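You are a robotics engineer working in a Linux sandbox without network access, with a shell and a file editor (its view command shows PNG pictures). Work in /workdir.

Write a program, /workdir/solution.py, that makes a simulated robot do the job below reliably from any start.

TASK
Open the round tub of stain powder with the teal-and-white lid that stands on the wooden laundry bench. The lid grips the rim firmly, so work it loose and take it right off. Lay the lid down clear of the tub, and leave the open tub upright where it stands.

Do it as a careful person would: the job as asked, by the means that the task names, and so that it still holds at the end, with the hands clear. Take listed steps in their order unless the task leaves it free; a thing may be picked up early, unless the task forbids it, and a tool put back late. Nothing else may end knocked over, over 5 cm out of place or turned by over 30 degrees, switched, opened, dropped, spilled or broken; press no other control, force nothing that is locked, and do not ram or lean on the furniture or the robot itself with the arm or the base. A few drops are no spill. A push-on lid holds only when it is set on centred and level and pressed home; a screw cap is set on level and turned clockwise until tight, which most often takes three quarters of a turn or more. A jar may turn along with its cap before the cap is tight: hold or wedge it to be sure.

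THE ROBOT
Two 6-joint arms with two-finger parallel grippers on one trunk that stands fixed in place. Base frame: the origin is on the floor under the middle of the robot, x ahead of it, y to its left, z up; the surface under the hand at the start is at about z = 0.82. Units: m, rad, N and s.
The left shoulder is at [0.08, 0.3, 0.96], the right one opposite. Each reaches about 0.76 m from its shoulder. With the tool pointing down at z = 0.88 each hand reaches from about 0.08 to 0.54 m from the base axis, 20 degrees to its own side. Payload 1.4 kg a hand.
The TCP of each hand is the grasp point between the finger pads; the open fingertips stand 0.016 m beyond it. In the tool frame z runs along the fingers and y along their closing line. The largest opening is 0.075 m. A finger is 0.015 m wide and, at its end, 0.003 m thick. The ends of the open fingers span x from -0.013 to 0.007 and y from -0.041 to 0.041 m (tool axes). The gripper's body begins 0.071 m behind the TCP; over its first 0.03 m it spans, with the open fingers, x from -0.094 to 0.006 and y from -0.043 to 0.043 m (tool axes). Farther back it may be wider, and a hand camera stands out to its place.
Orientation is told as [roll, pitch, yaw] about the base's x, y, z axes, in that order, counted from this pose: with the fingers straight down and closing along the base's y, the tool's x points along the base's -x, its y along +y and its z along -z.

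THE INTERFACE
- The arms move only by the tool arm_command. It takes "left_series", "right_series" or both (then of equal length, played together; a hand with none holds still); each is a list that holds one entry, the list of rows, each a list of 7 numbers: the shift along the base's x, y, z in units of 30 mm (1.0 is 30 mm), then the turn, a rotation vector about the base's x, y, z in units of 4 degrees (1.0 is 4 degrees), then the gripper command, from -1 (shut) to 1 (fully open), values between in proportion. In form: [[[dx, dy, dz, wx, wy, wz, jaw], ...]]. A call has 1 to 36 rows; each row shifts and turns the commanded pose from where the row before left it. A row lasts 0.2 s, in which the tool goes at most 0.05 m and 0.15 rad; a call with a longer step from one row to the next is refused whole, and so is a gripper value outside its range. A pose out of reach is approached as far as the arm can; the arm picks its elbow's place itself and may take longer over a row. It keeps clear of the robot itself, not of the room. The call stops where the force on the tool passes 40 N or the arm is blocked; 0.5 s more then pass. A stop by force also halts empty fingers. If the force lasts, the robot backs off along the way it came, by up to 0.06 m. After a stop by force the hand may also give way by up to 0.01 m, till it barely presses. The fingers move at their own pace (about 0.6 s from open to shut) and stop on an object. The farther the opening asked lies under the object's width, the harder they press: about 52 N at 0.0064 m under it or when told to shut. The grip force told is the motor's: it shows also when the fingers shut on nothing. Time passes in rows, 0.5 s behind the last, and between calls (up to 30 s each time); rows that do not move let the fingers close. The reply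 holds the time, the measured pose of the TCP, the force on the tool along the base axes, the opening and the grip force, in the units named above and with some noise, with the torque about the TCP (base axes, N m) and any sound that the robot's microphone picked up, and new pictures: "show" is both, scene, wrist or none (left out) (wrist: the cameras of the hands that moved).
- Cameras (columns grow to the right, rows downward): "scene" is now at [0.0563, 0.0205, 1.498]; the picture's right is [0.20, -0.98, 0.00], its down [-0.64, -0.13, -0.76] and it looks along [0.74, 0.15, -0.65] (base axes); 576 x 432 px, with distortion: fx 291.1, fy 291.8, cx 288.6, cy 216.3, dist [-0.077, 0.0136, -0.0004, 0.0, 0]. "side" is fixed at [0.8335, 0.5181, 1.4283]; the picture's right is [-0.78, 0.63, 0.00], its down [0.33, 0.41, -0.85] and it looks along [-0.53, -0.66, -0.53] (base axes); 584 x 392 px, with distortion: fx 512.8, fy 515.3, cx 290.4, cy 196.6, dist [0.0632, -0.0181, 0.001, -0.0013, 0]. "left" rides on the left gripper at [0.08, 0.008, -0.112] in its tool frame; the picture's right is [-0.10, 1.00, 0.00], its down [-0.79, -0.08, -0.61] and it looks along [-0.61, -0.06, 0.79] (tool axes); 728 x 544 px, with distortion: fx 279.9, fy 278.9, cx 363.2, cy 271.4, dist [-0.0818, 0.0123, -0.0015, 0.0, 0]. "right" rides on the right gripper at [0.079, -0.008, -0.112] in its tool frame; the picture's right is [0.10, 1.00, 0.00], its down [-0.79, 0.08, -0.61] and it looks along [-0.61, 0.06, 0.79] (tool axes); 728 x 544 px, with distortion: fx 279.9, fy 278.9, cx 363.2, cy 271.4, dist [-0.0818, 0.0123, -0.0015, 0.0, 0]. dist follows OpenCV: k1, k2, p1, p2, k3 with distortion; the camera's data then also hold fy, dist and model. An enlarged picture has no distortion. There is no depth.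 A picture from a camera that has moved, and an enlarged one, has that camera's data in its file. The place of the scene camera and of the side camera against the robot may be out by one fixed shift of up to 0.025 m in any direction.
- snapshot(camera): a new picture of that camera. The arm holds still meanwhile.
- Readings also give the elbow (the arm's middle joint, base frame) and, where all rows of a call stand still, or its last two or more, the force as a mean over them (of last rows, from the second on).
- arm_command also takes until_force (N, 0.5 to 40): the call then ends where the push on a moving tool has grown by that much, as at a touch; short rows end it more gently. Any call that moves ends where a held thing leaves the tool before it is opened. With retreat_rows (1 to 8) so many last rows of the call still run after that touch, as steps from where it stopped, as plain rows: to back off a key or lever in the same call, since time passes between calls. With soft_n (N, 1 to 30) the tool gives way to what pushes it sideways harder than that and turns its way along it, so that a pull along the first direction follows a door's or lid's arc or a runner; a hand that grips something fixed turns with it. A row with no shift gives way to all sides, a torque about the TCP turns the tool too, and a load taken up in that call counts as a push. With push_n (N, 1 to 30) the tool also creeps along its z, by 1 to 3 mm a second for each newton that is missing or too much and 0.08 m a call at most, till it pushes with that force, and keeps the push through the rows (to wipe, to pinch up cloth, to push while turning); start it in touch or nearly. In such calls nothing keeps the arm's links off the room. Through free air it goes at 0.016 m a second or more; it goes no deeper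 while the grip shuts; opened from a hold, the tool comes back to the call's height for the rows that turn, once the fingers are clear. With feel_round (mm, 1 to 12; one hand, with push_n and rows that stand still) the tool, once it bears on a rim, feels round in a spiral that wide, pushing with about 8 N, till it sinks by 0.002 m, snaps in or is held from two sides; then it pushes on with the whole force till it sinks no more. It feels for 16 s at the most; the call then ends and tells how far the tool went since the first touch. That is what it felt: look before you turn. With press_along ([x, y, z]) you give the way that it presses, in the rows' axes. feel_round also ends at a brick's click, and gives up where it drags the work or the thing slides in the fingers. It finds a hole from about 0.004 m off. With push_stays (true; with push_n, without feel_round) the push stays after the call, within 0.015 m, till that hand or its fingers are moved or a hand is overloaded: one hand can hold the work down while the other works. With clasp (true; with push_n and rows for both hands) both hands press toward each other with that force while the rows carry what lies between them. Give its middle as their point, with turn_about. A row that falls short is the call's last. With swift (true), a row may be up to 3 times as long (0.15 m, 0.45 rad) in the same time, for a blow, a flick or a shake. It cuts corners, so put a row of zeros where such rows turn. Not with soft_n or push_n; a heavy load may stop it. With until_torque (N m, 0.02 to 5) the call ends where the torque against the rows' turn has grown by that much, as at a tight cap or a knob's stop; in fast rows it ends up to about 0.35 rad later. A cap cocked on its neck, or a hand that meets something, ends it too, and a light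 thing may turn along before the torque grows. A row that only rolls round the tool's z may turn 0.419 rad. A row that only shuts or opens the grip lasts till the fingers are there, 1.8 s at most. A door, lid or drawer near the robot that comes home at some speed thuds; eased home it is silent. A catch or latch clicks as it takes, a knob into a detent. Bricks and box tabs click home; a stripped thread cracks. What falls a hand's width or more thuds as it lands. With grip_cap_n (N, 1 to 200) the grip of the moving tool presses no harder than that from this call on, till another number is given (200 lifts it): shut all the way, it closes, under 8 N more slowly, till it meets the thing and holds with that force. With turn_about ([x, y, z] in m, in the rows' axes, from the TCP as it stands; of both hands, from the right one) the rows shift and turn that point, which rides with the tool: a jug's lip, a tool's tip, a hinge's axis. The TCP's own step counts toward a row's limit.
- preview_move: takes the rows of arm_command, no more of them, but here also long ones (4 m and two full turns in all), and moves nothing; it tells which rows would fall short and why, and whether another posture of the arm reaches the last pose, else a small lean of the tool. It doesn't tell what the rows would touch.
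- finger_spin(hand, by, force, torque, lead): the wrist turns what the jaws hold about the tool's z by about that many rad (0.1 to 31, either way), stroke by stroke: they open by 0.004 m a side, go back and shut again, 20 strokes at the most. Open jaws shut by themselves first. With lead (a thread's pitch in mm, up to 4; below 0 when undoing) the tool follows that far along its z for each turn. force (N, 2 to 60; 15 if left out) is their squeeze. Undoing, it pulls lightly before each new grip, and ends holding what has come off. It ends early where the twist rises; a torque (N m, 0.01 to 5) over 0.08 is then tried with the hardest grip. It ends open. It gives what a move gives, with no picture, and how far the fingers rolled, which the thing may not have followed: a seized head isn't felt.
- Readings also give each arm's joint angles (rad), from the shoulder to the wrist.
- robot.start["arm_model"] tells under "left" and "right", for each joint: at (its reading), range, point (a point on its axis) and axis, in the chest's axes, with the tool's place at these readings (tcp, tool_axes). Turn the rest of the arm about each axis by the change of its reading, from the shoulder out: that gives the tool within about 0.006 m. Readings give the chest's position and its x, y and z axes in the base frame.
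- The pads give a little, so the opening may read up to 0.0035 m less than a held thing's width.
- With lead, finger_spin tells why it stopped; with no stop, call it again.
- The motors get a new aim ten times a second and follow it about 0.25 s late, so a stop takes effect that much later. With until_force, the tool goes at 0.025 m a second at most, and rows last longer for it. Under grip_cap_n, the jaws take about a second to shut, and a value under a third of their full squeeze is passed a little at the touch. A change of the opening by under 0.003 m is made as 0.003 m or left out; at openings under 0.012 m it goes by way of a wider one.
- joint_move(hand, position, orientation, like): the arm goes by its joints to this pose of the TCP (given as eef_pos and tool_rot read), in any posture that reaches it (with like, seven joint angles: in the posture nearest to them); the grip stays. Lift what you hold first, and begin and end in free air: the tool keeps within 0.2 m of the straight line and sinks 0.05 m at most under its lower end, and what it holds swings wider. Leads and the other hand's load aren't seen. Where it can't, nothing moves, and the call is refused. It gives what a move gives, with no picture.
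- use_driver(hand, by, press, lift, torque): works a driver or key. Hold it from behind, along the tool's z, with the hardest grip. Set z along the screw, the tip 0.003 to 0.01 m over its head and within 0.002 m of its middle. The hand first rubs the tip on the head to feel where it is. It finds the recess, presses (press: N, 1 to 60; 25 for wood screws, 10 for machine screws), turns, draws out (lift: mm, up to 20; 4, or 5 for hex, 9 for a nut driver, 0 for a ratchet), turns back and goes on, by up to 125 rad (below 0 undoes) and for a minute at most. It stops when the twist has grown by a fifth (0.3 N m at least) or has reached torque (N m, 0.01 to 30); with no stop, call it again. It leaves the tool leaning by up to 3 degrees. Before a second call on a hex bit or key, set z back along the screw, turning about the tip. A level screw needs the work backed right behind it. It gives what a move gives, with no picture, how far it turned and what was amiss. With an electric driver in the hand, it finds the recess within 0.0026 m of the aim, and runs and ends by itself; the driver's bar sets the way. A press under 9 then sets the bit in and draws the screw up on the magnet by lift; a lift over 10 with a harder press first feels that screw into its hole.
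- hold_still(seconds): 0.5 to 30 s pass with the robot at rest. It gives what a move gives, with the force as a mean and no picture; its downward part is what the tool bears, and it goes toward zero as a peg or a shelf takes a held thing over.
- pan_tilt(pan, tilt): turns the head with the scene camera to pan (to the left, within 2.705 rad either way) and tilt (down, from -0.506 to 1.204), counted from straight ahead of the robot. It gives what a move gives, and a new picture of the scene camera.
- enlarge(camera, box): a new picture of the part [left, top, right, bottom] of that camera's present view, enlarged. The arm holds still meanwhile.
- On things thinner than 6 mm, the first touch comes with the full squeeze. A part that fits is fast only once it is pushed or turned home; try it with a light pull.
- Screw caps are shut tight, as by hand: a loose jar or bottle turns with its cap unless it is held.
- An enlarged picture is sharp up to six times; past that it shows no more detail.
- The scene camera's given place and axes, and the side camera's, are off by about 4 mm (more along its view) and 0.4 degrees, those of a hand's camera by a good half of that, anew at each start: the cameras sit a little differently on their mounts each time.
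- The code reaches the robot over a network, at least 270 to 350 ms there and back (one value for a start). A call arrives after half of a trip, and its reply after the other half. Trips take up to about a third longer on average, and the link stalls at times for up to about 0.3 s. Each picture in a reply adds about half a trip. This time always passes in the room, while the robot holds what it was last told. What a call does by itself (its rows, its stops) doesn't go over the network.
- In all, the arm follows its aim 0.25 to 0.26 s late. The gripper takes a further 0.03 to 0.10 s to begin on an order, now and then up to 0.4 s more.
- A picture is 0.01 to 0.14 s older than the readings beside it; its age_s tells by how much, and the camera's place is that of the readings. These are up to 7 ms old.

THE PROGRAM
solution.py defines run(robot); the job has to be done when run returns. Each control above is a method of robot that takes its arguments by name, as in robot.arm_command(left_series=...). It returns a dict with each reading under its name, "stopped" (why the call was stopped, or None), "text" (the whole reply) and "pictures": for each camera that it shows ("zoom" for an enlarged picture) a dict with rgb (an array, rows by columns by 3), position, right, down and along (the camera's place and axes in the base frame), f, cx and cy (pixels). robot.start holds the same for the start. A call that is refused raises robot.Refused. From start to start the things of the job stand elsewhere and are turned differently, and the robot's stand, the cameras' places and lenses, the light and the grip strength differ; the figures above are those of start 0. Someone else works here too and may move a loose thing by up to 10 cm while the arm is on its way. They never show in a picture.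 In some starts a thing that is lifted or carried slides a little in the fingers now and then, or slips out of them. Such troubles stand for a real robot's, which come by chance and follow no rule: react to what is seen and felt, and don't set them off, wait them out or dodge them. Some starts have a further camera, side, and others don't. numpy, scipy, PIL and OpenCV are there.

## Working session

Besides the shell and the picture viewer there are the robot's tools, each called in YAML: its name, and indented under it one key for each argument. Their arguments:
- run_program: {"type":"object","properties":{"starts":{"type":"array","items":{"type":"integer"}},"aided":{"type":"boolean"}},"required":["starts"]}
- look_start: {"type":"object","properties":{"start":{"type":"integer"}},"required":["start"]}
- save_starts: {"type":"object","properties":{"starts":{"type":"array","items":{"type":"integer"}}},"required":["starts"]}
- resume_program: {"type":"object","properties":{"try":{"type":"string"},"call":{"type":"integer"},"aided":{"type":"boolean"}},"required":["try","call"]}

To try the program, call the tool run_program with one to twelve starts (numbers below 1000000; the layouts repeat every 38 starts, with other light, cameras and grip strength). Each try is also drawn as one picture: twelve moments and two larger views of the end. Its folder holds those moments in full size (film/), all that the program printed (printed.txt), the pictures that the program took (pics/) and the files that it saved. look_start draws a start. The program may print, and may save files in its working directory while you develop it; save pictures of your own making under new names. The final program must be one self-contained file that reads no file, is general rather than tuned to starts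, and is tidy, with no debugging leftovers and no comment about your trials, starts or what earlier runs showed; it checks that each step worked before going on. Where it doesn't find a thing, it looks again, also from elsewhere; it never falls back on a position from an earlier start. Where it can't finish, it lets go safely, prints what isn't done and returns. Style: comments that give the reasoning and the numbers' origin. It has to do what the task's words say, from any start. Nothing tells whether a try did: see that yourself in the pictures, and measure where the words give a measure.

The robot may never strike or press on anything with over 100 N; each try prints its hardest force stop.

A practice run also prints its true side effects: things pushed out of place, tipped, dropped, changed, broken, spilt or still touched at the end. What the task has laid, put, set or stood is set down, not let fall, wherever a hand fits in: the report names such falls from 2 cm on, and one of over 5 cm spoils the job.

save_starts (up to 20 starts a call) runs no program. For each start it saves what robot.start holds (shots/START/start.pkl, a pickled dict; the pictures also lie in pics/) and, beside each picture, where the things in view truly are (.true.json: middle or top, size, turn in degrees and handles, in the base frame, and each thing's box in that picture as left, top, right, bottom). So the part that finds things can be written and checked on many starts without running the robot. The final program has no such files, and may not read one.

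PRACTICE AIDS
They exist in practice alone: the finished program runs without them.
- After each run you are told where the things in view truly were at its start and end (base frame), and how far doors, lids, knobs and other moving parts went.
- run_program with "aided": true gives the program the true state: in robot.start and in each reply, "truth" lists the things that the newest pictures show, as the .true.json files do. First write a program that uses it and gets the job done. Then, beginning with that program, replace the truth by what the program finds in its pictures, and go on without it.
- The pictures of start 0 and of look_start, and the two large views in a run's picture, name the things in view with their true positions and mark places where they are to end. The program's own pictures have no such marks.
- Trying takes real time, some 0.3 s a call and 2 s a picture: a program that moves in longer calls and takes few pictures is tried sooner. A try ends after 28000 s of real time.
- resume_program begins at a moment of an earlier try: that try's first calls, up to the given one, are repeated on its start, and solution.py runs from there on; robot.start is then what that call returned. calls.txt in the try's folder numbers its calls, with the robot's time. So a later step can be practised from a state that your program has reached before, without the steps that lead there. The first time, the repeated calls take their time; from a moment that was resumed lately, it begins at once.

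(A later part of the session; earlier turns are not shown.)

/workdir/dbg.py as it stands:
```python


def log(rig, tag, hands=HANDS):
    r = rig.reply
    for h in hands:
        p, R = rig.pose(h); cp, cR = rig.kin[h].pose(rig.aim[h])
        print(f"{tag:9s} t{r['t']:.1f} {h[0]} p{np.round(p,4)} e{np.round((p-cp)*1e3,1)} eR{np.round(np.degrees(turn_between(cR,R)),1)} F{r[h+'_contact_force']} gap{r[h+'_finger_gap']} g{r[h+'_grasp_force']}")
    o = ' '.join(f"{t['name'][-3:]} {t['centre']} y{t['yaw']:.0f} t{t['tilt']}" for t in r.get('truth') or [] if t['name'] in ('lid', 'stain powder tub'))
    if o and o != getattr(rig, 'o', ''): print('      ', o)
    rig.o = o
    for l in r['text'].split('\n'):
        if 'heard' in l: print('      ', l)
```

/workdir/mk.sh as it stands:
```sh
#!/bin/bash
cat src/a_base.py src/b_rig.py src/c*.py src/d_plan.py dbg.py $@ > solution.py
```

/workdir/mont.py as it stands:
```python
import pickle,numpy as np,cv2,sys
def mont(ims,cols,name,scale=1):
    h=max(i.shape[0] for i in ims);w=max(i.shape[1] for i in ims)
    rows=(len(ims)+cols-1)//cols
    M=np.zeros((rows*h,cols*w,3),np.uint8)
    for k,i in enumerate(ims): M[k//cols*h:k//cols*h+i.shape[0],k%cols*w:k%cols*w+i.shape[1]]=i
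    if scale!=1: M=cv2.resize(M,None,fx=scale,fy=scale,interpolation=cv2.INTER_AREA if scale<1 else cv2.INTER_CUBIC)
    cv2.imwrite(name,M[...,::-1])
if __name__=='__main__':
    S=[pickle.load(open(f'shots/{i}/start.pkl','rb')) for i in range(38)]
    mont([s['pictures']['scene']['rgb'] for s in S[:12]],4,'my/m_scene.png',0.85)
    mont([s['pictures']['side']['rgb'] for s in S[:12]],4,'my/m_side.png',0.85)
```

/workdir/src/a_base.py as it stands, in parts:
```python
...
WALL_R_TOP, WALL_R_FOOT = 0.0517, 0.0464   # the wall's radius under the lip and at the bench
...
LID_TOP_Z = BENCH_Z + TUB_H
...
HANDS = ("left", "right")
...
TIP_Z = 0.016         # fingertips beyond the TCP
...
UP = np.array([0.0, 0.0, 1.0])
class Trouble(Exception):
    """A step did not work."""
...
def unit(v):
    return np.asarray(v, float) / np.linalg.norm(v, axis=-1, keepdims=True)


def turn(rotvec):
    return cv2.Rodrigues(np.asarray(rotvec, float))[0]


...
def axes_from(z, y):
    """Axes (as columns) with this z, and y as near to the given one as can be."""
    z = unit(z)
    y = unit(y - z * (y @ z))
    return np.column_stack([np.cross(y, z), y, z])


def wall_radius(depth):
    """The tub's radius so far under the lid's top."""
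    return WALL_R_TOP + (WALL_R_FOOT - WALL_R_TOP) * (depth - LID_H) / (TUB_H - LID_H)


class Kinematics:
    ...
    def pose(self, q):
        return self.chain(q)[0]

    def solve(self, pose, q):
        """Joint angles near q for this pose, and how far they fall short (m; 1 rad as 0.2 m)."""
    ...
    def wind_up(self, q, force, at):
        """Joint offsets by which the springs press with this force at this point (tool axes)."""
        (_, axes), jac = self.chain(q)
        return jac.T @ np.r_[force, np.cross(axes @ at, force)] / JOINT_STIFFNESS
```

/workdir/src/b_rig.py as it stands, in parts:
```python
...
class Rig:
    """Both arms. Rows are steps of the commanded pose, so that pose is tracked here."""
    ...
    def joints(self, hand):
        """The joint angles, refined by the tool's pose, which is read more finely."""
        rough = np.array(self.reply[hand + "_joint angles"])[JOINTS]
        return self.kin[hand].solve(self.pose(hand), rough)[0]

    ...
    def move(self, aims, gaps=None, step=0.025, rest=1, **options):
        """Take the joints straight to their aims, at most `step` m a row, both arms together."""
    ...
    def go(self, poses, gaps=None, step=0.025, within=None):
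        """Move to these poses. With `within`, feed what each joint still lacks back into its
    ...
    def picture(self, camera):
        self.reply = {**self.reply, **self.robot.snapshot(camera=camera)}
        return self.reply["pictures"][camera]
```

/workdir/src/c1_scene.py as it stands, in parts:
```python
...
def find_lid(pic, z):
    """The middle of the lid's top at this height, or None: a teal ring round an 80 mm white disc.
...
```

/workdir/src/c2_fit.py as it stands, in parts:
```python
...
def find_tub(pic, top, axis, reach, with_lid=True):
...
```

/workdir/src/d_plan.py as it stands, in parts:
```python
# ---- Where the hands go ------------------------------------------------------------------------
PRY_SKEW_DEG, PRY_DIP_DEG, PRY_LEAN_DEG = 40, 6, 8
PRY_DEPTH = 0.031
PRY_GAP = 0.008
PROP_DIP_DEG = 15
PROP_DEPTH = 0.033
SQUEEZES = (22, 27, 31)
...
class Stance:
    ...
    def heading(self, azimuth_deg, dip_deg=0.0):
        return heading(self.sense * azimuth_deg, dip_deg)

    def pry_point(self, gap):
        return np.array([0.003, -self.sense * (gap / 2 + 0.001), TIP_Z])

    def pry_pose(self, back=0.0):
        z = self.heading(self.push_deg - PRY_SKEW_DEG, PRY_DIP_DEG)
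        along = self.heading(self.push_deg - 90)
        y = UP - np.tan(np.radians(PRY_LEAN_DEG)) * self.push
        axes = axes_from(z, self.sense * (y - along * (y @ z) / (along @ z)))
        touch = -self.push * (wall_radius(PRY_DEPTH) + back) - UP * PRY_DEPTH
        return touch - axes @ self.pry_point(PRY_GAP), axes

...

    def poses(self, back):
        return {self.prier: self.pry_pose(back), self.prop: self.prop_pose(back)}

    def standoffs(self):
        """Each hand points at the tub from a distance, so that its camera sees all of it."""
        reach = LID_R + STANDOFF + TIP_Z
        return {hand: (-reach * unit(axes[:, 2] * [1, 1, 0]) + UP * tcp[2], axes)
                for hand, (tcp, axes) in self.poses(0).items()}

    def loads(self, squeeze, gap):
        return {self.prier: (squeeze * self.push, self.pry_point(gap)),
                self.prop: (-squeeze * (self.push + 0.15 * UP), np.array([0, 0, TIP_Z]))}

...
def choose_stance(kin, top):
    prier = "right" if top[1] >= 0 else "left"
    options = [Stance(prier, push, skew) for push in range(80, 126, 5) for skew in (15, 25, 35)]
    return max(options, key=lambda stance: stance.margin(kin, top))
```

```bash
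cd /workdir && cat >> dbg.py <<'EOF'


def tips(job, hand, tag='', with_lid=True):
    rig = job.rig
    top, axis, q = find_tub(rig.picture(hand), *job.seen[hand], 0.02, with_lid)
    p, R = rig.pose(hand); g = rig.gap(hand); o = []
    for s in (-1, 1):
        for x in (-0.006, 0.006):
            d = p + R @ [x, s * job.stance.sense * (g / 2 + 0.0015), TIP_Z] - top
            depth = -d @ axis
            o.append(f"({depth*1e3:.1f},{(np.linalg.norm(d + depth * axis) - wall_radius(depth))*1e3:.1f})")
    lean = np.degrees(np.arcsin(-(R[:, 1] * job.stance.sense) @ unit(np.cross(np.cross(axis, top - p), axis))))
    print(f"   {tag} {hand} q{q:.2f} top{np.round(top,4)} tilt{np.round(np.degrees(axis[:2]),1)} tips(depth,clear) {' '.join(o)} lean {lean:.1f} dip {np.degrees(np.arcsin(-R[:,2]@axis)):.1f}")
EOF
cat > e8.py <<'EOF'


class Job:
    def __init__(self, robot):
        self.rig = Rig(robot)
        self.stance, self.seen = None, {}

    def placed(self, poses):
        out = {}
        for hand, (tcp, axes) in poses.items():
            top, axis = self.seen[hand]
            tilt = turn(np.cross(UP, axis))
            out[hand] = top + tilt @ tcp, tilt @ axes
        return out

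    def sight(self, hand, reach):
        top, axis, share = find_tub(self.rig.picture(hand), *self.seen[hand], reach)
        if share < 0.68:
            raise Trouble(f"the {hand} camera does not see the tub")
        self.seen[hand] = top, axis


def run(robot):
    job = Job(robot); rig = job.rig
    top = find_lid(robot.start["pictures"]["scene"], LID_TOP_Z)
    st = job.stance = choose_stance(rig.kin, top)
    print(top, st.prier, st.push_deg, st.prop_skew_deg)
    rig.go({h: (rig.pose(h)[0] + [0.02, 0, 0.07], rig.pose(h)[1]) for h in HANDS})
    so = st.standoffs()
    rig.move({h: rig.solve(h, (top + so[h][0] + 0.12 * UP, so[h][1]), st.postures[h]) for h in HANDS}, {st.prier: PRY_GAP})
    rig.go({h: (top + so[h][0] + 0.012 * UP, so[h][1]) for h in HANDS})
    for h in HANDS:
        job.seen[h] = top, UP
        job.sight(h, 0.045)
    rig.go(job.placed(st.poses(0.022)), step=0.015)
    for h in HANDS: job.sight(h, 0.02)
    rig.go(job.placed(st.poses(0.006)), step=0.008, within=0.002)
    log(rig, 'close')
    for h in HANDS: tips(job, h); job.sight(h, 0.02)
    hold = {h: rig.solve(h, pose) for h, pose in job.placed(st.poses(0)).items()}
    rig.move({h: rig.aim[h] + hold[h] - rig.joints(h) for h in HANDS}, step=0.004)
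    log(rig, 'touch')
    def press(N, gap, **kw):
        aims = {}
        for h, (force, at) in st.loads(N, gap).items():
            q = hold[h]
            if h == st.prier:
                tcp, axes = rig.kin[h].pose(q)
                q = rig.solve(h, (tcp + axes @ (st.pry_point(PRY_GAP) - at), axes), q)
            aims[h] = q + rig.kin[h].wind_up(q, force, at)
        rig.move(aims, {st.prier: gap}, **kw)
    for N in (7, 14, 22):
        press(N, PRY_GAP, step=0.008)
        log(rig, f'N{N}')
    for h in HANDS: tips(job, h)
    for gap in np.arange(0.014, 0.0321, 0.003):
        press(N, gap, rest=3)
        log(rig, f'gap{gap:.3f}', [st.prier])
        if 'pop' in rig.heard: break
    tips(job, st.prier, 'pop', False)
    press(0, gap, step=0.008)
    log(rig, 'relax')
    rig.go(job.placed({st.prier: st.pry_pose(0.02)}), step=0.008)
    log(rig, 'back')
    tips(job, st.prier, 'back', False)
EOF
./mk.sh e8.py
```

```text
(no output)
```

run_program:
  starts: [1,4]
  aided: true

```text
start 1: the program ran to its end; ended at 49 s after 29 calls; force stops 0; side effects: stain tub is still touched; picture: runs/014_start1/film.png
truly, at the start (base frame, m): stain powder tub middle [0.517, 0.034, 0.883], turned 75.0 degrees; lid middle [0.517, 0.034, 0.944], turned 75.0 degrees; plastic hanger middle [0.773, 0.47, 0.823], turned -85.0 degrees; drying rack remote middle [0.803, -0.345, 0.827], turned -81.0 degrees; sponge middle [0.759, -0.534, 0.836]; fan remote middle [0.811, -0.43, 0.827], turned -90.0 degrees
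truly, at the end (base frame, m): stain powder tub middle [0.518, 0.034, 0.883], turned 75.0 degrees; lid middle [0.518, 0.034, 0.945], turned 69.0 degrees; hand towel middle [0.898, 0.102, 0.823], its own corners [[0.676, 0.235, 0.824], [0.708, -0.064, 0.823], [1.11, -0.025, 0.824], [1.077, 0.274, 0.824]], 100% lying open; drying rack remote middle [0.803, -0.345, 0.827], turned -81.0 degrees; sock middle [0.922, -0.217, 0.825], its own corners (two of the hem, then the upper outer ends) [[0.769, -0.1, 0.829], [0.862, -0.284, 0.822], [1.109, -0.287, 0.823], [1.103, -0.206, 0.825]], the middle of its top edge [0.873, -0.2, 0.822], 100% lying open
6 -0.0181  0.9317] e[ 25.4 -24.4  -4.1] eR[-0.3 -0.1 -6.4] F[6.4, -6.2, -2.2] gap0.008 g0.1
N14       t29.4 l p[0.4795 0.0685 0.9308] e[ 14.9  33.1 -12.5] eR[2.4 1.8 7.3] F[-6.3, 12.9, 1.7] gap0.075 g0.5
N14       t29.4 r p[ 0.5251 -0.0151  0.9321] e[ 49.1 -41.1  -4.2] eR[ -0.5  -0.3 -12. ] F[5.4, -12.1, -2.4] gap0.0078 g0.1
N22       t31.4 l p[0.4787 0.0666 0.9311] e[ 25.4  50.1 -20.1] eR[ 3.8  2.8 11.4] F[-9.1, 18.9, 2.9] gap0.075 g0.3
N22       t31.4 r p[ 0.5233 -0.0122  0.9331] e[ 77.1 -58.   -3.9] eR[ -1.   -1.  -18.4] F[11.5, -18.3, -3.3] gap0.0078 g0.0
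       tub [0.517, 0.033, 0.883] y75 t0 lid [0.517, 0.033, 0.944] y75 t0
    left q0.81 top[0.5052 0.0238 0.9666] tilt[-4.1  0.7] tips(depth,clear) (31.4,1.3) (43.0,3.9) (31.4,2.1) (43.0,4.7) lean 0.6 dip 15.1
    right q0.86 top[0.5015 0.0569 0.9628] tilt[-5.3 -0.3] tips(depth,clear) (40.0,12.4) (36.2,4.4) (29.8,13.8) (26.0,5.3) lean 5.7 dip 6.2
gap0.014  t35.3 r p[ 0.5242 -0.0122  0.9356] e[ 77.1 -58.1  -4.3] eR[ -0.7  -1.5 -18.5] F[10.5, -17.3, -1.8] gap0.0135 g0.0
gap0.017  t37.0 r p[ 0.5247 -0.0122  0.9371] e[ 77.1 -58.1  -4.3] eR[ -0.7  -1.7 -18.5] F[9.3, -17.5, -3.0] gap0.0171 g0.1
gap0.020  t38.8 r p[ 0.5252 -0.0122  0.9386] e[ 77.2 -58.2  -4.3] eR[ -0.6  -1.8 -18.6] F[9.5, -16.9, -2.4] gap0.0198 g0.1
gap0.023  t40.4 r p[ 0.5257 -0.0122  0.94  ] e[ 77.2 -58.2  -4.4] eR[ -1.1  -1.8 -18.8] F[9.4, -17.6, -2.9] gap0.0226 g0.2
gap0.026  t42.1 r p[ 0.5262 -0.0124  0.9413] e[ 77.3 -58.5  -4.6] eR[ -1.   -1.9 -18.9] F[7.3, -17.3, -1.6] gap0.0253 g0.1
       tub [0.517, 0.033, 0.883] y75 t0 lid [0.517, 0.034, 0.946] y74 t0
       heard: pop
   pop right q0.84 top[0.5022 0.057  0.9624] tilt[-5.2 -0.3] tips(depth,clear) (39.7,12.8) (35.9,4.6) (13.0,16.6) (9.2,7.4) lean 6.5 dip 6.2
relax     t47.0 l p[0.4815 0.0714 0.9297] e[0.3 1.  0.5] eR[ 0.1 -0.   0.2] F[-1.7, 2.7, 0.6] gap0.075 g0.0
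relax     t47.0 r p[ 0.5316 -0.021   0.9393] e[ 3.9 -5.3 -4.9] eR[-0.5  0.8 -1.1] F[-3.0, -2.4, 0.1] gap0.0255 g0.1
       tub [0.518, 0.034, 0.883] y75 t0 lid [0.518, 0.034, 0.945] y74 t0
back      t48.6 l p[0.4814 0.0714 0.9297] e[0.2 1.  0.5] eR[ 0.1 -0.   0.2] F[-1.7, 1.7, 0.6] gap0.075 g0.1
back      t48.6 r p[ 0.5317 -0.0336  0.9401] e[-0.6  0.8  4. ] eR[-0.1  0.4 -0.3] F[-3.1, 0.1, 2.4] gap0.0256 g0.1
       tub [0.518, 0.034, 0.883] y75 t0 lid [0.518, 0.034, 0.945] y69 t0
   back right q0.87 top[0.5102 0.0464 0.9584] tilt[-5.3  0.4] tips(depth,clear) (37.8,21.0) (33.9,13.6) (11.0,24.4) (7.0,16.0) lean 5.9 dip 6.1

start 4: the program ran to its end; ended at 62 s after 35 calls; force stops 0; side effects: stain tub is still touched; picture: runs/014_start4/film.png
truly, at the start (base frame, m): stain powder tub middle [0.584, -0.132, 0.883], turned -111.0 degrees; lid middle [0.584, -0.132, 0.944], turned -111.0 degrees; drying rack remote middle [0.715, -0.424, 0.827], turned -91.0 degrees; fan swing button middle [0.693, -0.498, 0.836], slid to -0.0 (shut 0.0, open 0.002); fan remote middle [0.707, -0.508, 0.827], turned -100.0 degrees; fan speed button middle [0.718, -0.502, 0.836], slid to -0.0 (shut 0.0, open 0.002); sponge middle [0.638, -0.602, 0.836]; plastic hanger middle [0.827, 0.384, 0.823], turned -95.0 degrees; fan remote power button middle [0.742, -0.507, 0.836], slid to -0.0 (shut 0.0, open 0.002)
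truly, at the end (base frame, m): stain powder tub middle [0.585, -0.128, 0.883], turned -113.0 degrees; lid middle [0.585, -0.128, 0.944], turned -113.0 degrees; hand towel middle [0.886, 0.0, 0.823], its own corners [[0.69, 0.17, 0.824], [0.671, -0.131, 0.823], [1.072, -0.162, 0.824], [1.092, 0.139, 0.824]], 100% lying open; drying rack remote middle [0.715, -0.424, 0.827], turned -91.0 degrees; sock middle [0.854, -0.318, 0.825], its own corners (two of the hem, then the upper outer ends) [[0.724, -0.176, 0.829], [0.784, -0.374, 0.822], [1.027, -0.42, 0.823], [1.034, -0.339, 0.825]], the middle of its top edge [0.809, -0.293, 0.822], 100% lying open; fan remote middle [0.707, -0.508, 0.827], turned -100.0 degrees
truly, parts that move: fan swing button slides from 0 (shut) to 2 (open) mm: -0 at the start, -0 to -0 on the way, -0 at the end; fan speed button slides from 0 (shut) to 2 (open) mm: -0 at the start, -0 to -0 on the way, -0 at the end; fan remote power button slides from 0 (shut) to 2 (open) mm: -0 at the start, -0 to -0 on the way, -0 at the end
 -0.1657  0.9137] e[ 10.1 -39.5 -10.7] eR[-1.8  2.2 -7.1] F[-5.6, -10.4, 2.4] gap0.075 g0.0
N22       t39.4 l p[ 0.6169 -0.0751  0.9184] e[101.5  81.8  -9.9] eR[ 2.5 -0.5 20.1] F[7.6, 17.7, 0.7] gap0.0083 g0.0
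N22       t39.4 r p[ 0.5526 -0.163   0.914 ] e[ 18.5 -60.6 -15.8] eR[ -2.9   3.1 -11.1] F[-8.2, -18.4, 2.5] gap0.075 g0.7
       tub [0.586, -0.13, 0.883] y-113 t0 lid [0.586, -0.13, 0.944] y-113 t0
    left q0.83 top[ 0.5949 -0.1355  0.9505] tilt[ 4.2 -0.6] tips(depth,clear) (40.2,5.9) (36.3,-2.6) (29.6,7.5) (25.7,-1.5) lean 6.2 dip 6.8
    right q0.81 top[ 0.5912 -0.1242  0.949 ] tilt[ 4.6 -3.5] tips(depth,clear) (33.4,5.0) (45.0,7.8) (34.5,1.7) (46.1,4.4) lean -2.5 dip 15.0
gap0.014  t43.4 l p[ 0.619  -0.0753  0.9198] e[102.1  82.  -11.3] eR[ 2.6 -0.9 20.5] F[4.4, 19.3, 0.2] gap0.014 g0.1
gap0.017  t45.1 l p[ 0.6206 -0.0756  0.9253] e[103.   81.9  -7.2] eR[ 2.3 -1.4 20.6] F[2.5, 19.8, -0.2] gap0.0169 g0.0
gap0.020  t46.8 l p[ 0.6205 -0.0758  0.9232] e[102.2  81.9 -10.7] eR[ 2.7 -1.5 20.5] F[5.4, 18.6, -0.8] gap0.0198 g0.1
       tub [0.586, -0.129, 0.883] y-113 t0 lid [0.586, -0.129, 0.944] y-113 t0
gap0.023  t48.5 l p[ 0.6217 -0.0756  0.9234] e[102.7  82.3 -11.9] eR[ 2.9 -1.2 20.6] F[1.0, 19.7, 0.8] gap0.0224 g0.1
gap0.026  t50.2 l p[ 0.6223 -0.0757  0.9223] e[102.6  82.3 -14.4] eR[ 3.5 -1.  20.7] F[0.9, 20.1, -0.8] gap0.0261 g0.1
gap0.029  t51.9 l p[ 0.6242 -0.0762  0.925 ] e[103.8  82.  -13.1] eR[ 2.8 -1.9 20.8] F[15.2, 14.8, -1.6] gap0.0289 g0.0
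       tub [0.585, -0.128, 0.883] y-112 t0 lid [0.585, -0.128, 0.944] y-113 t0
gap0.032  t53.5 l p[ 0.6262 -0.0766  0.9331] e[105.1  81.8  -6.4] eR[ 2.6 -2.4 20.8] F[3.3, 17.9, 0.6] gap0.0317 g0.1
   pop left q0.85 top[ 0.5924 -0.1318  0.9525] tilt[ 4.1 -0.6] tips(depth,clear) (37.6,6.7) (33.8,-3.0) (5.0,13.4) (1.2,2.7) lean 9.4 dip 6.8
relax     t59.5 l p[ 0.6326 -0.0668  0.9324] e[ 5.8  1.3 -2.2] eR[ 0.6 -0.3  1.8] F[-0.6, 1.0, 0.9] gap0.0319 g0.0
relax     t59.5 r p[ 0.5545 -0.1684  0.9133] e[-2.4  1.1 -1.4] eR[0.4 0.7 0.5] F[-0.9, -1.0, 0.1] gap0.075 g0.1
       tub [0.585, -0.128, 0.883] y-113 t0 lid [0.585, -0.128, 0.944] y-113 t0
back      t61.2 l p[ 0.6308 -0.0521  0.9252] e[ 0.4 -2.5  1.9] eR[-0.   0.3  0.3] F[3.3, -1.7, 0.0] gap0.0319 g0.0
back      t61.2 r p[ 0.5545 -0.1684  0.9133] e[-2.4  1.1 -1.4] eR[0.4 0.7 0.5] F[-1.8, 0.3, -0.3] gap0.075 g0.1
   back left q0.88 top[ 0.6045 -0.1231  0.9505] tilt[ 4.1 -1. ] tips(depth,clear) (44.6,15.1) (40.7,7.3) (11.9,20.0) (7.9,10.9) lean 6.9 dip 6.0
```

```bash
cd /workdir && head -16 runs/014_start4/printed.txt; head -12 runs/014_start1/printed.txt; ls runs/014_start[14]/pics/*png | tr '\n' ' '; cat > crop.py <<'EOF'
import sys,cv2,glob
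from mont import mont
cols=int(sys.argv[1]); sc=float(sys.argv[2]); x0,y0,x1,y1=map(int,sys.argv[3].split(',')); ims=[]
for a in sys.argv[4:]:
    for f in sorted(glob.glob(a)):
        im=cv2.resize(cv2.imread(f)[y0:y1,x0:x1,::-1],None,fx=sc,fy=sc,interpolation=cv2.INTER_CUBIC); cv2.putText(im,f.replace('runs/','').replace('/pics','')[:-4],(5,16),0,0.55,(255,255,0),1); ims.append(im)
mont(ims,cols,'my/v.png',1)
EOF
python crop.py 4 3.5 305,170,425,270 'runs/014_start1/pics/0[1-9]*_right.png' 'runs/014_start4/pics/0[1-9]*_left.png'
```

```text
[ 0.606 -0.13   0.949] left 115 15
close     t25.7 l p[ 0.6251 -0.0624  0.9272] e[1.6 0.7 8.6] eR[-0.2 -0.8  0.3] F[1.6, -0.1, 0.7] gap0.0086 g0.1
close     t25.7 r p[ 0.5527 -0.174   0.914 ] e[-3.4 -1.6  0.4] eR[-0.4  0.1  0.1] F[-4.0, -1.1, 1.1] gap0.075 g0.1
       tub [0.584, -0.132, 0.883] y-111 t0 lid [0.584, -0.132, 0.944] y-111 t0
    left q0.91 top[ 0.6022 -0.1305  0.9496] tilt[ 4.2 -1. ] tips(depth,clear) (30.9,12.1) (27.1,4.1) (20.0,13.6) (16.1,5.1) lean 6.0 dip 5.9
    right q0.83 top[ 0.5923 -0.1326  0.9479] tilt[ 4.6 -3.5] tips(depth,clear) (32.9,5.4) (44.5,8.2) (32.8,4.9) (44.3,7.8) lean -0.3 dip 15.2
touch     t32.2 l p[ 0.6225 -0.0652  0.9211] e[2.3 3.3 6.1] eR[-0.2 -0.6  0.2] F[-0.2, 0.4, 0.9] gap0.0086 g0.0
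touch     t32.2 r p[ 0.5552 -0.1696  0.9136] e[-5.  -1.8 -0.7] eR[-0.1  0.6  0.6] F[-6.5, -0.8, 1.3] gap0.075 g0.2
       tub [0.587, -0.131, 0.883] y-113 t0 lid [0.587, -0.131, 0.944] y-113 t0
N7        t34.6 l p[ 0.6212 -0.068   0.9224] e[31.5 31.4 -2.6] eR[0.7 0.  6.3] F[-10.6, 9.4, 2.5] gap0.0085 g0.1
N7        t34.6 r p[ 0.5546 -0.1673  0.9138] e[  3.7 -19.7  -5.8] eR[-0.6  1.4 -3.3] F[-1.7, -5.9, 0.6] gap0.075 g0.1
N14       t36.9 l p[ 0.6193 -0.0716  0.9217] e[63.5 56.4 -4.8] eR[ 1.4 -0.2 12.8] F[9.2, 9.8, -0.1] gap0.0085 g0.1
N14       t36.9 r p[ 0.5538 -0.1657  0.9137] e[ 10.1 -39.5 -10.7] eR[-1.8  2.2 -7.1] F[-5.6, -10.4, 2.4] gap0.075 g0.0
N22       t39.4 l p[ 0.6169 -0.0751  0.9184] e[101.5  81.8  -9.9] eR[ 2.5 -0.5 20.1] F[7.6, 17.7, 0.7] gap0.0083 g0.0
N22       t39.4 r p[ 0.5526 -0.163   0.914 ] e[ 18.5 -60.6 -15.8] eR[ -2.9   3.1 -11.1] F[-8.2, -18.4, 2.5] gap0.075 g0.7
       tub [0.586, -0.13, 0.883] y-113 t0 lid [0.586, -0.13, 0.944] y-113 t0
[0.526 0.038 0.949] right 110 15
close     t19.1 l p[0.4769 0.0749 0.9282] e[-0.8  0.7  1. ] eR[ 0.  -0.5  0. ] F[-2.7, 2.1, -0.7] gap0.075 g0.1
close     t19.1 r p[ 0.5288 -0.0217  0.9331] e[ 1.1 -1.4  6.5] eR[ 0.2 -1.   0.1] F[-0.5, -1.4, 1.4] gap0.008 g0.0
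       tub [0.517, 0.034, 0.883] y75 t0 lid [0.517, 0.034, 0.944] y75 t0
    left q0.82 top[0.508 0.029 0.965] tilt[-4.   0.3] tips(depth,clear) (33.0,5.8) (44.5,8.5) (32.4,4.6) (44.0,7.5) lean -0.8 dip 15.1
    right q0.86 top[0.5069 0.0482 0.9593] tilt[-5.2  0.1] tips(depth,clear) (37.0,13.1) (33.2,4.9) (26.6,14.5) (22.8,5.9) lean 6.1 dip 5.8
touch     t25.2 l p[0.4807 0.072  0.9296] e[-1.3  2.3  1.4] eR[-0.  -0.7  0.2] F[-4.5, 2.3, 0.6] gap0.075 g0.0
touch     t25.2 r p[ 0.5284 -0.0205  0.9313] e[ 4.1 -6.2  2.3] eR[ 0.3 -0.9 -0.2] F[3.9, -0.3, -0.5] gap0.008 g0.1
N7        t27.3 l p[0.4801 0.0702 0.9303] e[ 6.7 17.6 -6. ] eR[1.2 0.9 3.5] F[-3.5, 7.4, 1.7] gap0.075 g0.2
N7        t27.3 r p[ 0.5266 -0.0181  0.9317] e[ 25.4 -24.4  -4.1] eR[-0.3 -0.1 -6.4] F[6.4, -6.2, -2.2] gap0.008 g0.1
N14       t29.4 l p[0.4795 0.0685 0.9308] e[ 14.9  33.1 -12.5] eR[2.4 1.8 7.3] F[-6.3, 12.9, 1.7] gap0.075 g0.5
N14       t29.4 r p[ 0.5251 -0.0151  0.9321] e[ 49.1 -41.1  -4.2] eR[ -0.5  -0.3 -12. ] F[5.4, -12.1, -2.4] gap0.0078 g0.1
runs/014_start1/pics/000_left.png runs/014_start1/pics/000_right.png runs/014_start1/pics/000_scene.png runs/014_start1/pics/000_side.png runs/014_start1/pics/005_left.png runs/014_start1/pics/006_right.png runs/014_start1/pics/009_left.png runs/014_start1/pics/010_right.png runs/014_start1/pics/014_left.png runs/014_start1/pics/015_left.png runs/014_start1/pics/016_right.png runs/014_start1/pics/017_right.png runs/014_start1/pics/024_left.png runs/014_start1/pics/025_right.png runs/014_start1/pics/033_right.png runs/014_start1/pics/037_right.png runs/014_start4/pics/000_left.png runs/014_start4/pics/000_right.png runs/014_start4/pics/000_scene.png runs/014_start4/pics/000_side.png runs/014_start4/pics/005_left.png runs/014_start4/pics/006_right.png runs/014_start4/pics/009_left.png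 runs/014_start4/pics/010_right.png runs/014_start4/pics/019_left.png runs/014_start4/pics/020_left.png runs/014_start4/pics/021_right.png runs/014_start4/pics/022_right.png runs/014_start4/pics/029_left.png runs/014_start4/pics/030_right.png runs/014_start4/pics/040_left.png runs/014_start4/pics/044_left.png 
```

View /workdir/my/v.png

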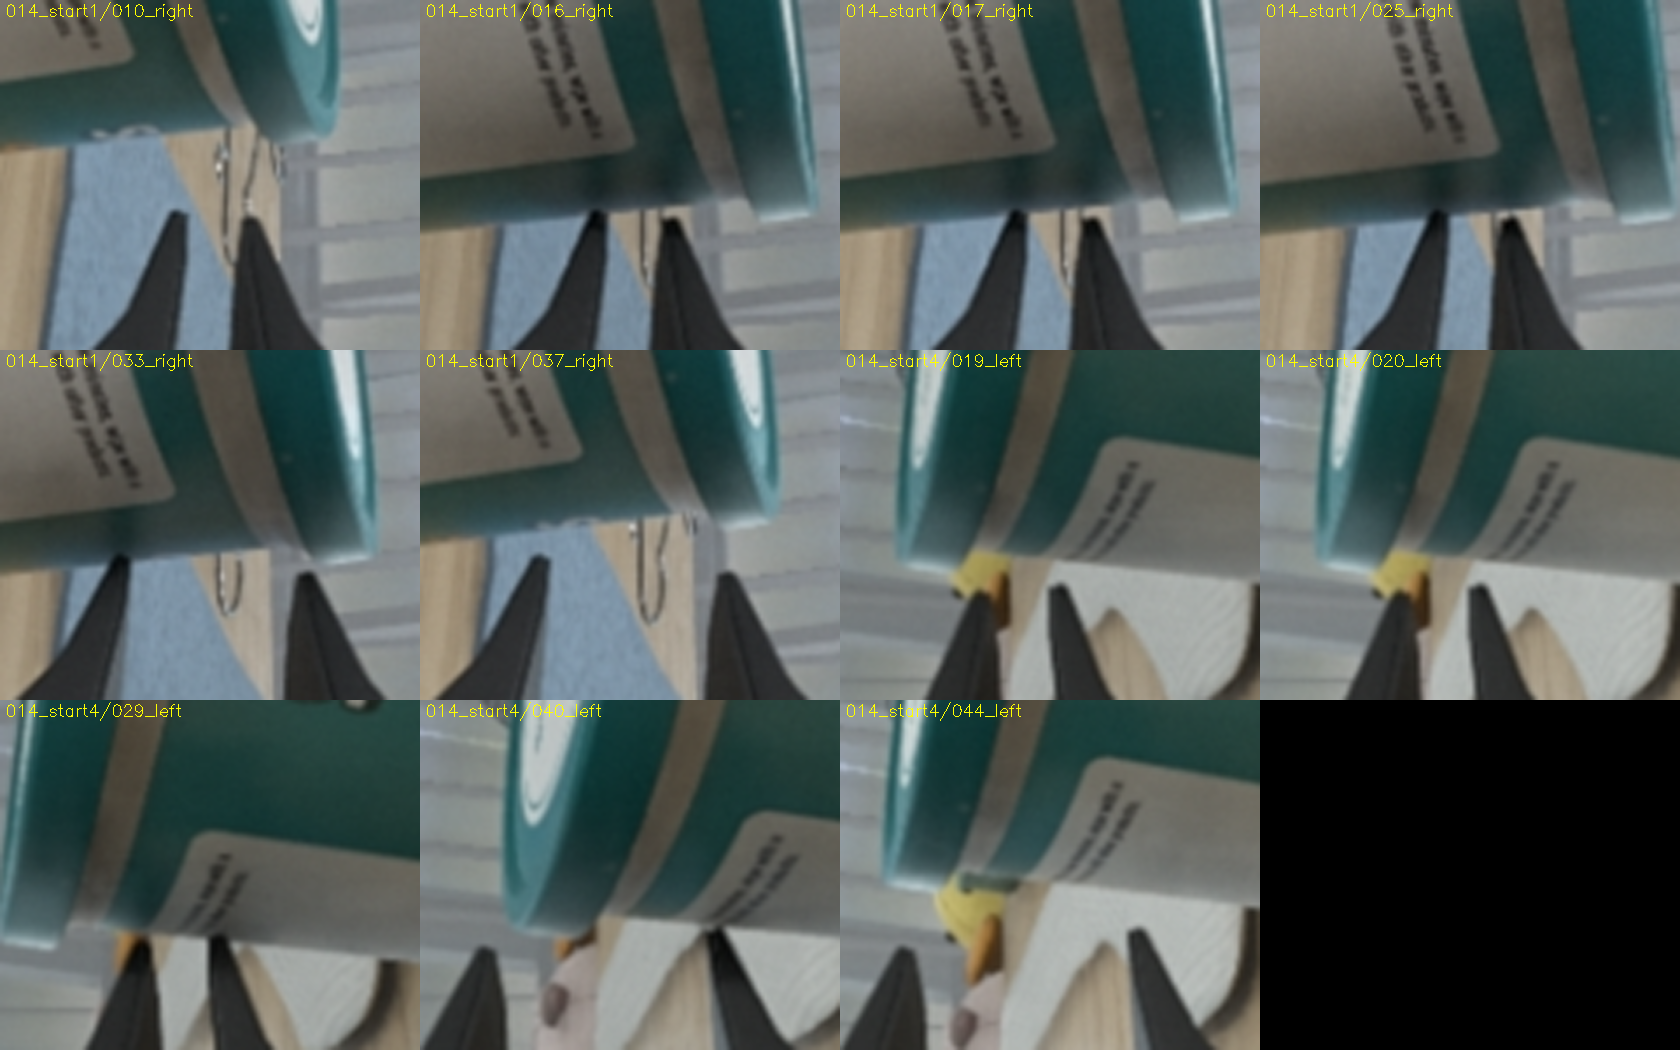

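```bash
cd /workdir && python - <<'EOF'
s=open('src/d_plan.py').read()
s=s.replace('PRY_SKEW_DEG, PRY_DIP_DEG, PRY_LEAN_DEG = 40, 6, 8','PRY_SKEW_DEG, PRY_DIP_DEG, PRY_LEAN_DEG = 40, 6, 5.5').replace('PRY_DEPTH = 0.031','PRY_DEPTH = 0.021').replace('PRY_GAP = 0.008','PRY_GAP = 0.002').replace('PROP_DEPTH = 0.033','PROP_DEPTH = 0.031\nPINCH_DIP_DEG, PINCH_GAP = 5, 0.032')
s=s.replace('''    def poses(self, back):''','''    def pinch_pose(self, back=0.0):
        azimuth = self.push_deg - PRY_SKEW_DEG - 5
        axes = axes_from(self.heading(azimuth, PINCH_DIP_DEG), self.sense * UP)
        return -self.heading(azimuth) * (WALL_R_TOP + back + TIP_Z), axes

    def poses(self, back):''')
open('src/d_plan.py','w').write(s)
s=open('e8.py').read()
s=s.replace("def sight(self, hand, reach):","def sight(self, hand, reach, with_lid=True):").replace("*self.seen[hand], reach)","*self.seen[hand], reach, with_lid)")
s=s.replace("    for h in HANDS: tips(job, h); job.sight(h, 0.02)\n","    for h in HANDS: job.sight(h, 0.02)\n")
s=s.replace("    for h in HANDS: tips(job, h)\n","    tips(job, st.prier)\n")
s=s.replace("np.arange(0.014, 0.0321, 0.003)","np.arange(0.006, 0.0231, 0.0035)")
s=s.replace("    log(rig, 'relax')\n","").replace("        log(rig, f'N{N}')\n","        log(rig, f'N{N}',[st.prier])\n")
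s=s[:s.index("    log(rig, 'back')")]+'''    h = st.prier
    rig.go(job.placed({h: st.pinch_pose(0.02)}), {h: PINCH_GAP}, step=0.012)
    job.sight(h, 0.02, False)
    rig.go(job.placed({h: st.pinch_pose(0.006)}), step=0.008, within=0.002)
    job.sight(h, 0.02, False)
    log(rig, 'pre', [h])
    q = rig.solve(h, job.placed({h: st.pinch_pose(0)})[h])
    rig.move({h: q + rig.kin[h].wind_up(q, 5 * rig.pose(h)[1][:, 2], np.array([0, 0, TIP_Z]))}, step=0.004, rest=2)
    log(rig, 'in', [h])
    tips(job, h, 'in', False)
    rig.move({}, {h: 0.0}, rest=4)
    log(rig, 'pinch', [h])
    rig.picture(h)
    tcp, axes = rig.pose(h)
    rig.go({h: (tcp + 0.04 * UP, axes)}, step=0.006)
    log(rig, 'lift', [h])
    rig.picture(h); rig.picture('scene')
'''
open('e8.py','w').write(s)
s=open('dbg.py').read().replace("for x in (-0.006, 0.006):","for x in (0.004,):")
open('dbg.py','w').write(s)
EOF
./mk.sh e8.py
```

```text
(no output)
```

run_program:
  starts: [4,6]
  aided: true

```text
start 4: the program ran to its end; ended at 68 s after 39 calls; force stops 0; side effects: stain tub/cap is still touched; picture: runs/015_start4/film.png
truly, at the start (base frame, m): stain powder tub middle [0.584, -0.132, 0.883], turned -111.0 degrees; lid middle [0.584, -0.132, 0.944], turned -111.0 degrees; drying rack remote middle [0.715, -0.424, 0.827], turned -91.0 degrees; fan swing button middle [0.693, -0.498, 0.836], slid to -0.0 (shut 0.0, open 0.002); fan remote middle [0.707, -0.508, 0.827], turned -100.0 degrees; fan speed button middle [0.718, -0.502, 0.836], slid to -0.0 (shut 0.0, open 0.002); sponge middle [0.638, -0.602, 0.836]; plastic hanger middle [0.827, 0.384, 0.823], turned -95.0 degrees; fan remote power button middle [0.742, -0.507, 0.836], slid to -0.0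 (shut 0.0, open 0.002)
truly, at the end (base frame, m): stain powder tub middle [0.579, -0.122, 0.887], turned -107.0 degrees; lid middle [0.584, -0.127, 0.949], turned -107.0 degrees; drying rack remote middle [0.715, -0.424, 0.827], turned -91.0 degrees; sock middle [0.854, -0.318, 0.825], its own corners (two of the hem, then the upper outer ends) [[0.724, -0.176, 0.829], [0.784, -0.374, 0.822], [1.027, -0.42, 0.823], [1.034, -0.339, 0.825]], the middle of its top edge [0.809, -0.293, 0.822], 100% lying open; hand towel middle [0.886, 0.0, 0.823], its own corners [[0.69, 0.17, 0.824], [0.671, -0.131, 0.823], [1.072, -0.162, 0.824], [1.092, 0.139, 0.824]], 100% lying open; fan remote middle [0.707, -0.508, 0.827], turned -100.0 degrees; sponge middle [0.638, -0.602, 0.836]
truly, parts that move: fan swing button slides from 0 (shut) to 2 (open) mm: -0 at the start, -0 to -0 on the way, -0 at the end; fan speed button slides from 0 (shut) to 2 (open) mm: -0 at the start, -0 to -0 on the way, -0 at the end; fan remote power button slides from 0 (shut) to 2 (open) mm: -0 at the start, -0 to -0 on the way, -0 at the end
F[-5.9, -1.4, 0.3] gap0.075 g0.1
       tub [0.586, -0.132, 0.883] y-111 t0 lid [0.586, -0.132, 0.944] y-111 t0
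N7        t27.5 l p[ 0.6163 -0.071   0.9217] e[31.  30.6 -7.8] eR[0.9 0.3 6.7] F[8.1, 4.2, -2.2] gap0.0025 g0.1
N14       t29.8 l p[ 0.6148 -0.0732  0.9227] e[63.1 57.1 -8.8] eR[ 1.5  0.1 13. ] F[6.8, 10.9, -0.7] gap0.0025 g0.1
       tub [0.585, -0.131, 0.883] y-111 t0 lid [0.585, -0.131, 0.944] y-111 t0
N22       t32.3 l p[ 0.6137 -0.0759  0.9244] e[102.2  83.3  -9.6] eR[ 2.3 -0.4 20.4] F[5.6, 19.2, 0.3] gap0.0023 g0.1
       tub [0.581, -0.127, 0.883] y-110 t0 lid [0.581, -0.127, 0.944] y-110 t0
    left q0.87 top[ 0.59   -0.1351  0.9476] tilt[ 4.4 -1. ] tips(depth,clear) (25.6,-1.0) (20.5,-0.4) lean 6.0 dip 6.5
gap0.006  t35.2 l p[ 0.6148 -0.0758  0.9234] e[102.4  83.6 -12.5] eR[ 2.7 -1.  20.7] F[4.6, 18.1, -0.3] gap0.0068 g0.1
       tub [0.581, -0.126, 0.883] y-110 t0 lid [0.581, -0.126, 0.944] y-110 t0
gap0.009  t36.9 l p[ 0.6151 -0.0758  0.9237] e[102.   83.8 -13.9] eR[ 2.7 -0.8 20.7] F[6.1, 18.6, -0.8] gap0.0092 g0.0
gap0.013  t38.6 l p[ 0.6158 -0.0762  0.9238] e[102.   83.6 -15.6] eR[ 2.9 -0.6 20.8] F[3.2, 20.3, -0.2] gap0.013 g0.1
gap0.017  t40.2 l p[ 0.6167 -0.0763  0.9231] e[102.2  83.7 -18. ] eR[ 3.2 -0.4 20.7] F[2.4, 19.5, -0.2] gap0.0166 g0.1
gap0.020  t42.0 l p[ 0.6174 -0.0765  0.9214] e[102.2  83.7 -21.4] eR[ 3.6 -0.2 21. ] F[4.7, 17.8, -1.0] gap0.0195 g0.0
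       tub [0.581, -0.125, 0.883] y-110 t0 lid [0.581, -0.125, 0.944] y-110 t0
   pop left q0.83 top[ 0.5907 -0.134   0.9476] tilt[ 4.7 -1.1] tips(depth,clear) (36.8,-1.2) (15.3,1.6) lean 6.8 dip 7.5
pre       t57.3 l p[ 0.5662 -0.0596  0.9451] e[ 0.4  2.3 -5.6] eR[0.2 1.3 0.2] F[2.7, 0.3, -0.9] gap0.0317 g0.0
       tub [0.581, -0.124, 0.883] y-108 t0 lid [0.581, -0.124, 0.944] y-108 t0
in        t60.7 l p[ 0.5674 -0.0678  0.947 ] e[1.1 6.7 3.7] eR[-0.1 -0.2  0.2] F[-5.0, 3.8, 1.2] gap0.0317 g0.3
       tub [0.583, -0.127, 0.883] y-108 t0 lid [0.583, -0.127, 0.944] y-108 t0
   in left q0.80 top[ 0.599  -0.1297  0.9403] tilt[ 4.7 -1.1] tips(depth,clear) (15.9,4.3) (-18.7,-0.3) lean -5.0 dip 5.1
pinch     t64.1 l p[ 0.5674 -0.0682  0.9421] e[ 1.1  6.3 -1.2] eR[0.6 0.8 0.7] F[-3.6, 2.8, 0.8] gap0.0085 g56.5
       tub [0.582, -0.126, 0.885] y-108 t3 lid [0.585, -0.129, 0.947] y-108 t3
lift      t67.2 l p[ 0.567  -0.066   0.9489] e[ -0.4   2.2 -33.2] eR[1.9 2.8 0.6] F[1.4, -0.9, -5.1] gap0.0085 g56.2
       tub [0.579, -0.122, 0.887] y-107 t7 lid [0.584, -0.127, 0.949] y-107 t7

start 6: the program ran to its end; ended at 73 s after 42 calls; force stops 0; side effects: stain tub is still touched; stain tub/cap is still touched; picture: runs/015_start6/film.png
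truly, at the start (base frame, m): stain powder tub middle [0.61, -0.122, 0.883], turned 72.0 degrees; lid middle [0.61, -0.122, 0.944], turned 72.0 degrees; rack light button middle [0.723, -0.436, 0.836], slid to -0.0 (shut 0.0, open 0.002); rack down button middle [0.748, -0.437, 0.836], slid to -0.0 (shut 0.0, open 0.002); drying rack remote middle [0.764, -0.445, 0.827], turned -90.0 degrees; rack stop button middle [0.773, -0.437, 0.836], slid to -0.0 (shut 0.0, open 0.002); fan swing button middle [0.743, -0.519, 0.836], slid to -0.0 (shut 0.0, open 0.002); rack up button middle [0.798, -0.437, 0.836], slid to -0.0 (shut 0.0, open 0.002); plastic hanger middle [0.861, 0.365, 0.823], turned -94.0 degrees; fan remote middle [0.757, -0.529, 0.827], turned -99.0 degrees; fan speed button middle [0.767, -0.523, 0.836], slid to -0.0 (shut 0.0, open 0.002); sponge middle [0.69, -0.625, 0.836]
truly, at the end (base frame, m): stain powder tub middle [0.608, -0.12, 0.887], turned 72.0 degrees; lid middle [0.613, -0.125, 0.948], turned 72.0 degrees; rack light button middle [0.723, -0.436, 0.836], slid to -0.0 (shut 0.0, open 0.002); rack down button middle [0.748, -0.437, 0.836], slid to -0.0 (shut 0.0, open 0.002); rack stop button middle [0.773, -0.437, 0.836], slid to -0.0 (shut 0.0, open 0.002); drying rack remote middle [0.764, -0.445, 0.827], turned -90.0 degrees; rack up button middle [0.798, -0.437, 0.836], slid to -0.0 (shut 0.0, open 0.002); hand towel middle [0.927, -0.018, 0.823], its own corners [[0.728, 0.149, 0.824], [0.714, -0.152, 0.823], [1.116, -0.177, 0.824], [1.131, 0.124, 0.824]], 100% lying open; sock middle [0.901, -0.337, 0.825], its own corners (two of the hem, then the upper outer ends) [[0.768, -0.197, 0.829], [0.831, -0.394, 0.822], [1.075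, -0.435, 0.823], [1.081, -0.355, 0.825]], the middle of its top edge [0.855, -0.313, 0.822], 100% lying open; fan swing button middle [0.743, -0.519, 0.836], slid to -0.0 (shut 0.0, open 0.002); fan speed button middle [0.767, -0.523, 0.836], slid to -0.0 (shut 0.0, open 0.002); fan remote middle [0.757, -0.529, 0.827], turned -99.0 degrees
truly, parts that move: rack light button slides from 0 (shut) to 2 (open) mm: -0 at the start, -0 to -0 on the way, -0 at the end; rack down button slides from 0 (shut) to 2 (open) mm: -0 at the start, -0 to -0 on the way, -0 at the end; rack stop button slides from 0 (shut) to 2 (open) mm: -0 at the start, -0 to -0 on the way, -0 at the end; fan swing button slides from 0 (shut) to 2 (open) mm: -0 at the start, -0 to -0 on the way, -0 at the end; rack up button slides from 0 (shut) to 2 (open) mm: -0 at the start, -0 to -0 on the way, -0 at the end; fan speed button slides from 0 (shut) to 2 (open) mm: -0 at the start, -0 to -0 on the way, -0 at the end
  t25.8 l p[ 0.6424 -0.0591  0.913 ] e[  3.3   6.4 -10.2] eR[0.1 1.1 0.7] F[6.6, -0.6, -2.2] gap0.0023 g0.0
touch     t25.8 r p[ 0.5909 -0.1583  0.9099] e[-3.3 -2.8  2.7] eR[0.1 0.2 0.1] F[-5.9, -0.4, 0.7] gap0.075 g0.0
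       tub [0.61, -0.122, 0.883] y71 t0 lid [0.61, -0.122, 0.944] y71 t0
N7        t28.1 l p[ 0.6433 -0.0636  0.9268] e[34.4 34.4 -3.8] eR[ 1.  -0.1  6.8] F[4.1, 5.9, -1.0] gap0.0023 g0.1
N14       t30.4 l p[ 0.6404 -0.0658  0.914 ] e[ 65.6  63.1 -19. ] eR[ 2.4  0.1 13.4] F[16.2, 7.3, -4.4] gap0.0023 g0.1
N22       t32.8 l p[ 0.6389 -0.0696  0.9155] e[105.   90.8 -20.3] eR[ 3.7 -0.4 20.9] F[7.4, 18.5, -1.6] gap0.0023 g0.0
       tub [0.609, -0.121, 0.883] y71 t0 lid [0.609, -0.121, 0.944] y71 t0
    left q0.91 top[ 0.6146 -0.1275  0.952 ] tilt[6.1 1.1] tips(depth,clear) (37.0,1.1) (31.9,1.5) lean 4.3 dip 10.6
gap0.006  t35.8 l p[ 0.6416 -0.0709  0.9232] e[106.7  89.7 -14.5] eR[ 3.4 -1.4 21.4] F[3.9, 18.2, -2.2] gap0.0063 g0.1
gap0.009  t37.5 l p[ 0.6418 -0.071   0.9244] e[106.2  89.9 -15. ] eR[ 3.4 -1.5 21.4] F[3.5, 20.0, -0.6] gap0.0086 g0.1
gap0.013  t39.1 l p[ 0.6425 -0.0713  0.9287] e[106.   89.8 -12.4] eR[ 3.6 -1.5 21.3] F[0.3, 20.6, 0.4] gap0.0126 g0.0
gap0.017  t40.8 l p[ 0.6432 -0.0715  0.9277] e[105.9  89.8 -15. ] eR[ 4.  -1.5 21.4] F[-1.6, 21.8, 0.8] gap0.0164 g0.1
       tub [0.608, -0.121, 0.883] y71 t0 lid [0.609, -0.121, 0.944] y71 t0
gap0.020  t42.5 l p[ 0.6432 -0.071   0.9267] e[105.2  90.6 -17.7] eR[ 4.2 -1.3 21.4] F[2.3, 20.0, -1.3] gap0.0204 g0.1
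       tub [0.608, -0.121, 0.883] y71 t0 lid [0.608, -0.121, 0.944] y71 t0
   pop left q0.65 top[ 0.6169 -0.1337  0.9477] tilt[ 7.2 -1.7] tips(depth,clear) (31.6,3.0) (9.3,5.4) lean 5.9 dip 7.8
pre       t61.8 l p[ 0.5931 -0.0512  0.9382] e[-1.3 -0.8  1.5] eR[ 0.1  0.4 -0.1] F[-4.6, 1.0, 0.9] gap0.0323 g0.1
in        t65.2 l p[ 0.5975 -0.0593  0.9459] e[2.3 9.  5.6] eR[-0.2 -0.1 -0.1] F[-7.2, 4.4, 1.6] gap0.0323 g0.1
       tub [0.611, -0.123, 0.883] y71 t0 lid [0.611, -0.123, 0.944] y71 t0
   in left q0.63 top[ 0.6318 -0.1281  0.937 ] tilt[ 8.4 -0.3] tips(depth,clear) (15.2,11.1) (-20.0,7.7) lean -3.2 dip 3.2
pinch     t68.5 l p[ 0.5976 -0.0608  0.9416] e[2.4 7.5 1.3] eR[0.5 0.5 0.5] F[-4.5, 2.9, 2.3] gap0.0084 g50.0
       tub [0.611, -0.123, 0.884] y71 t2 lid [0.613, -0.125, 0.946] y71 t2
lift      t71.7 l p[ 0.5981 -0.0597  0.9495] e[  0.5   1.1 -32.1] eR[1.9 3.  0.6] F[1.2, -0.2, -5.3] gap0.0084 g49.4
       tub [0.608, -0.12, 0.887] y72 t6 lid [0.613, -0.125, 0.948] y72 t6
```

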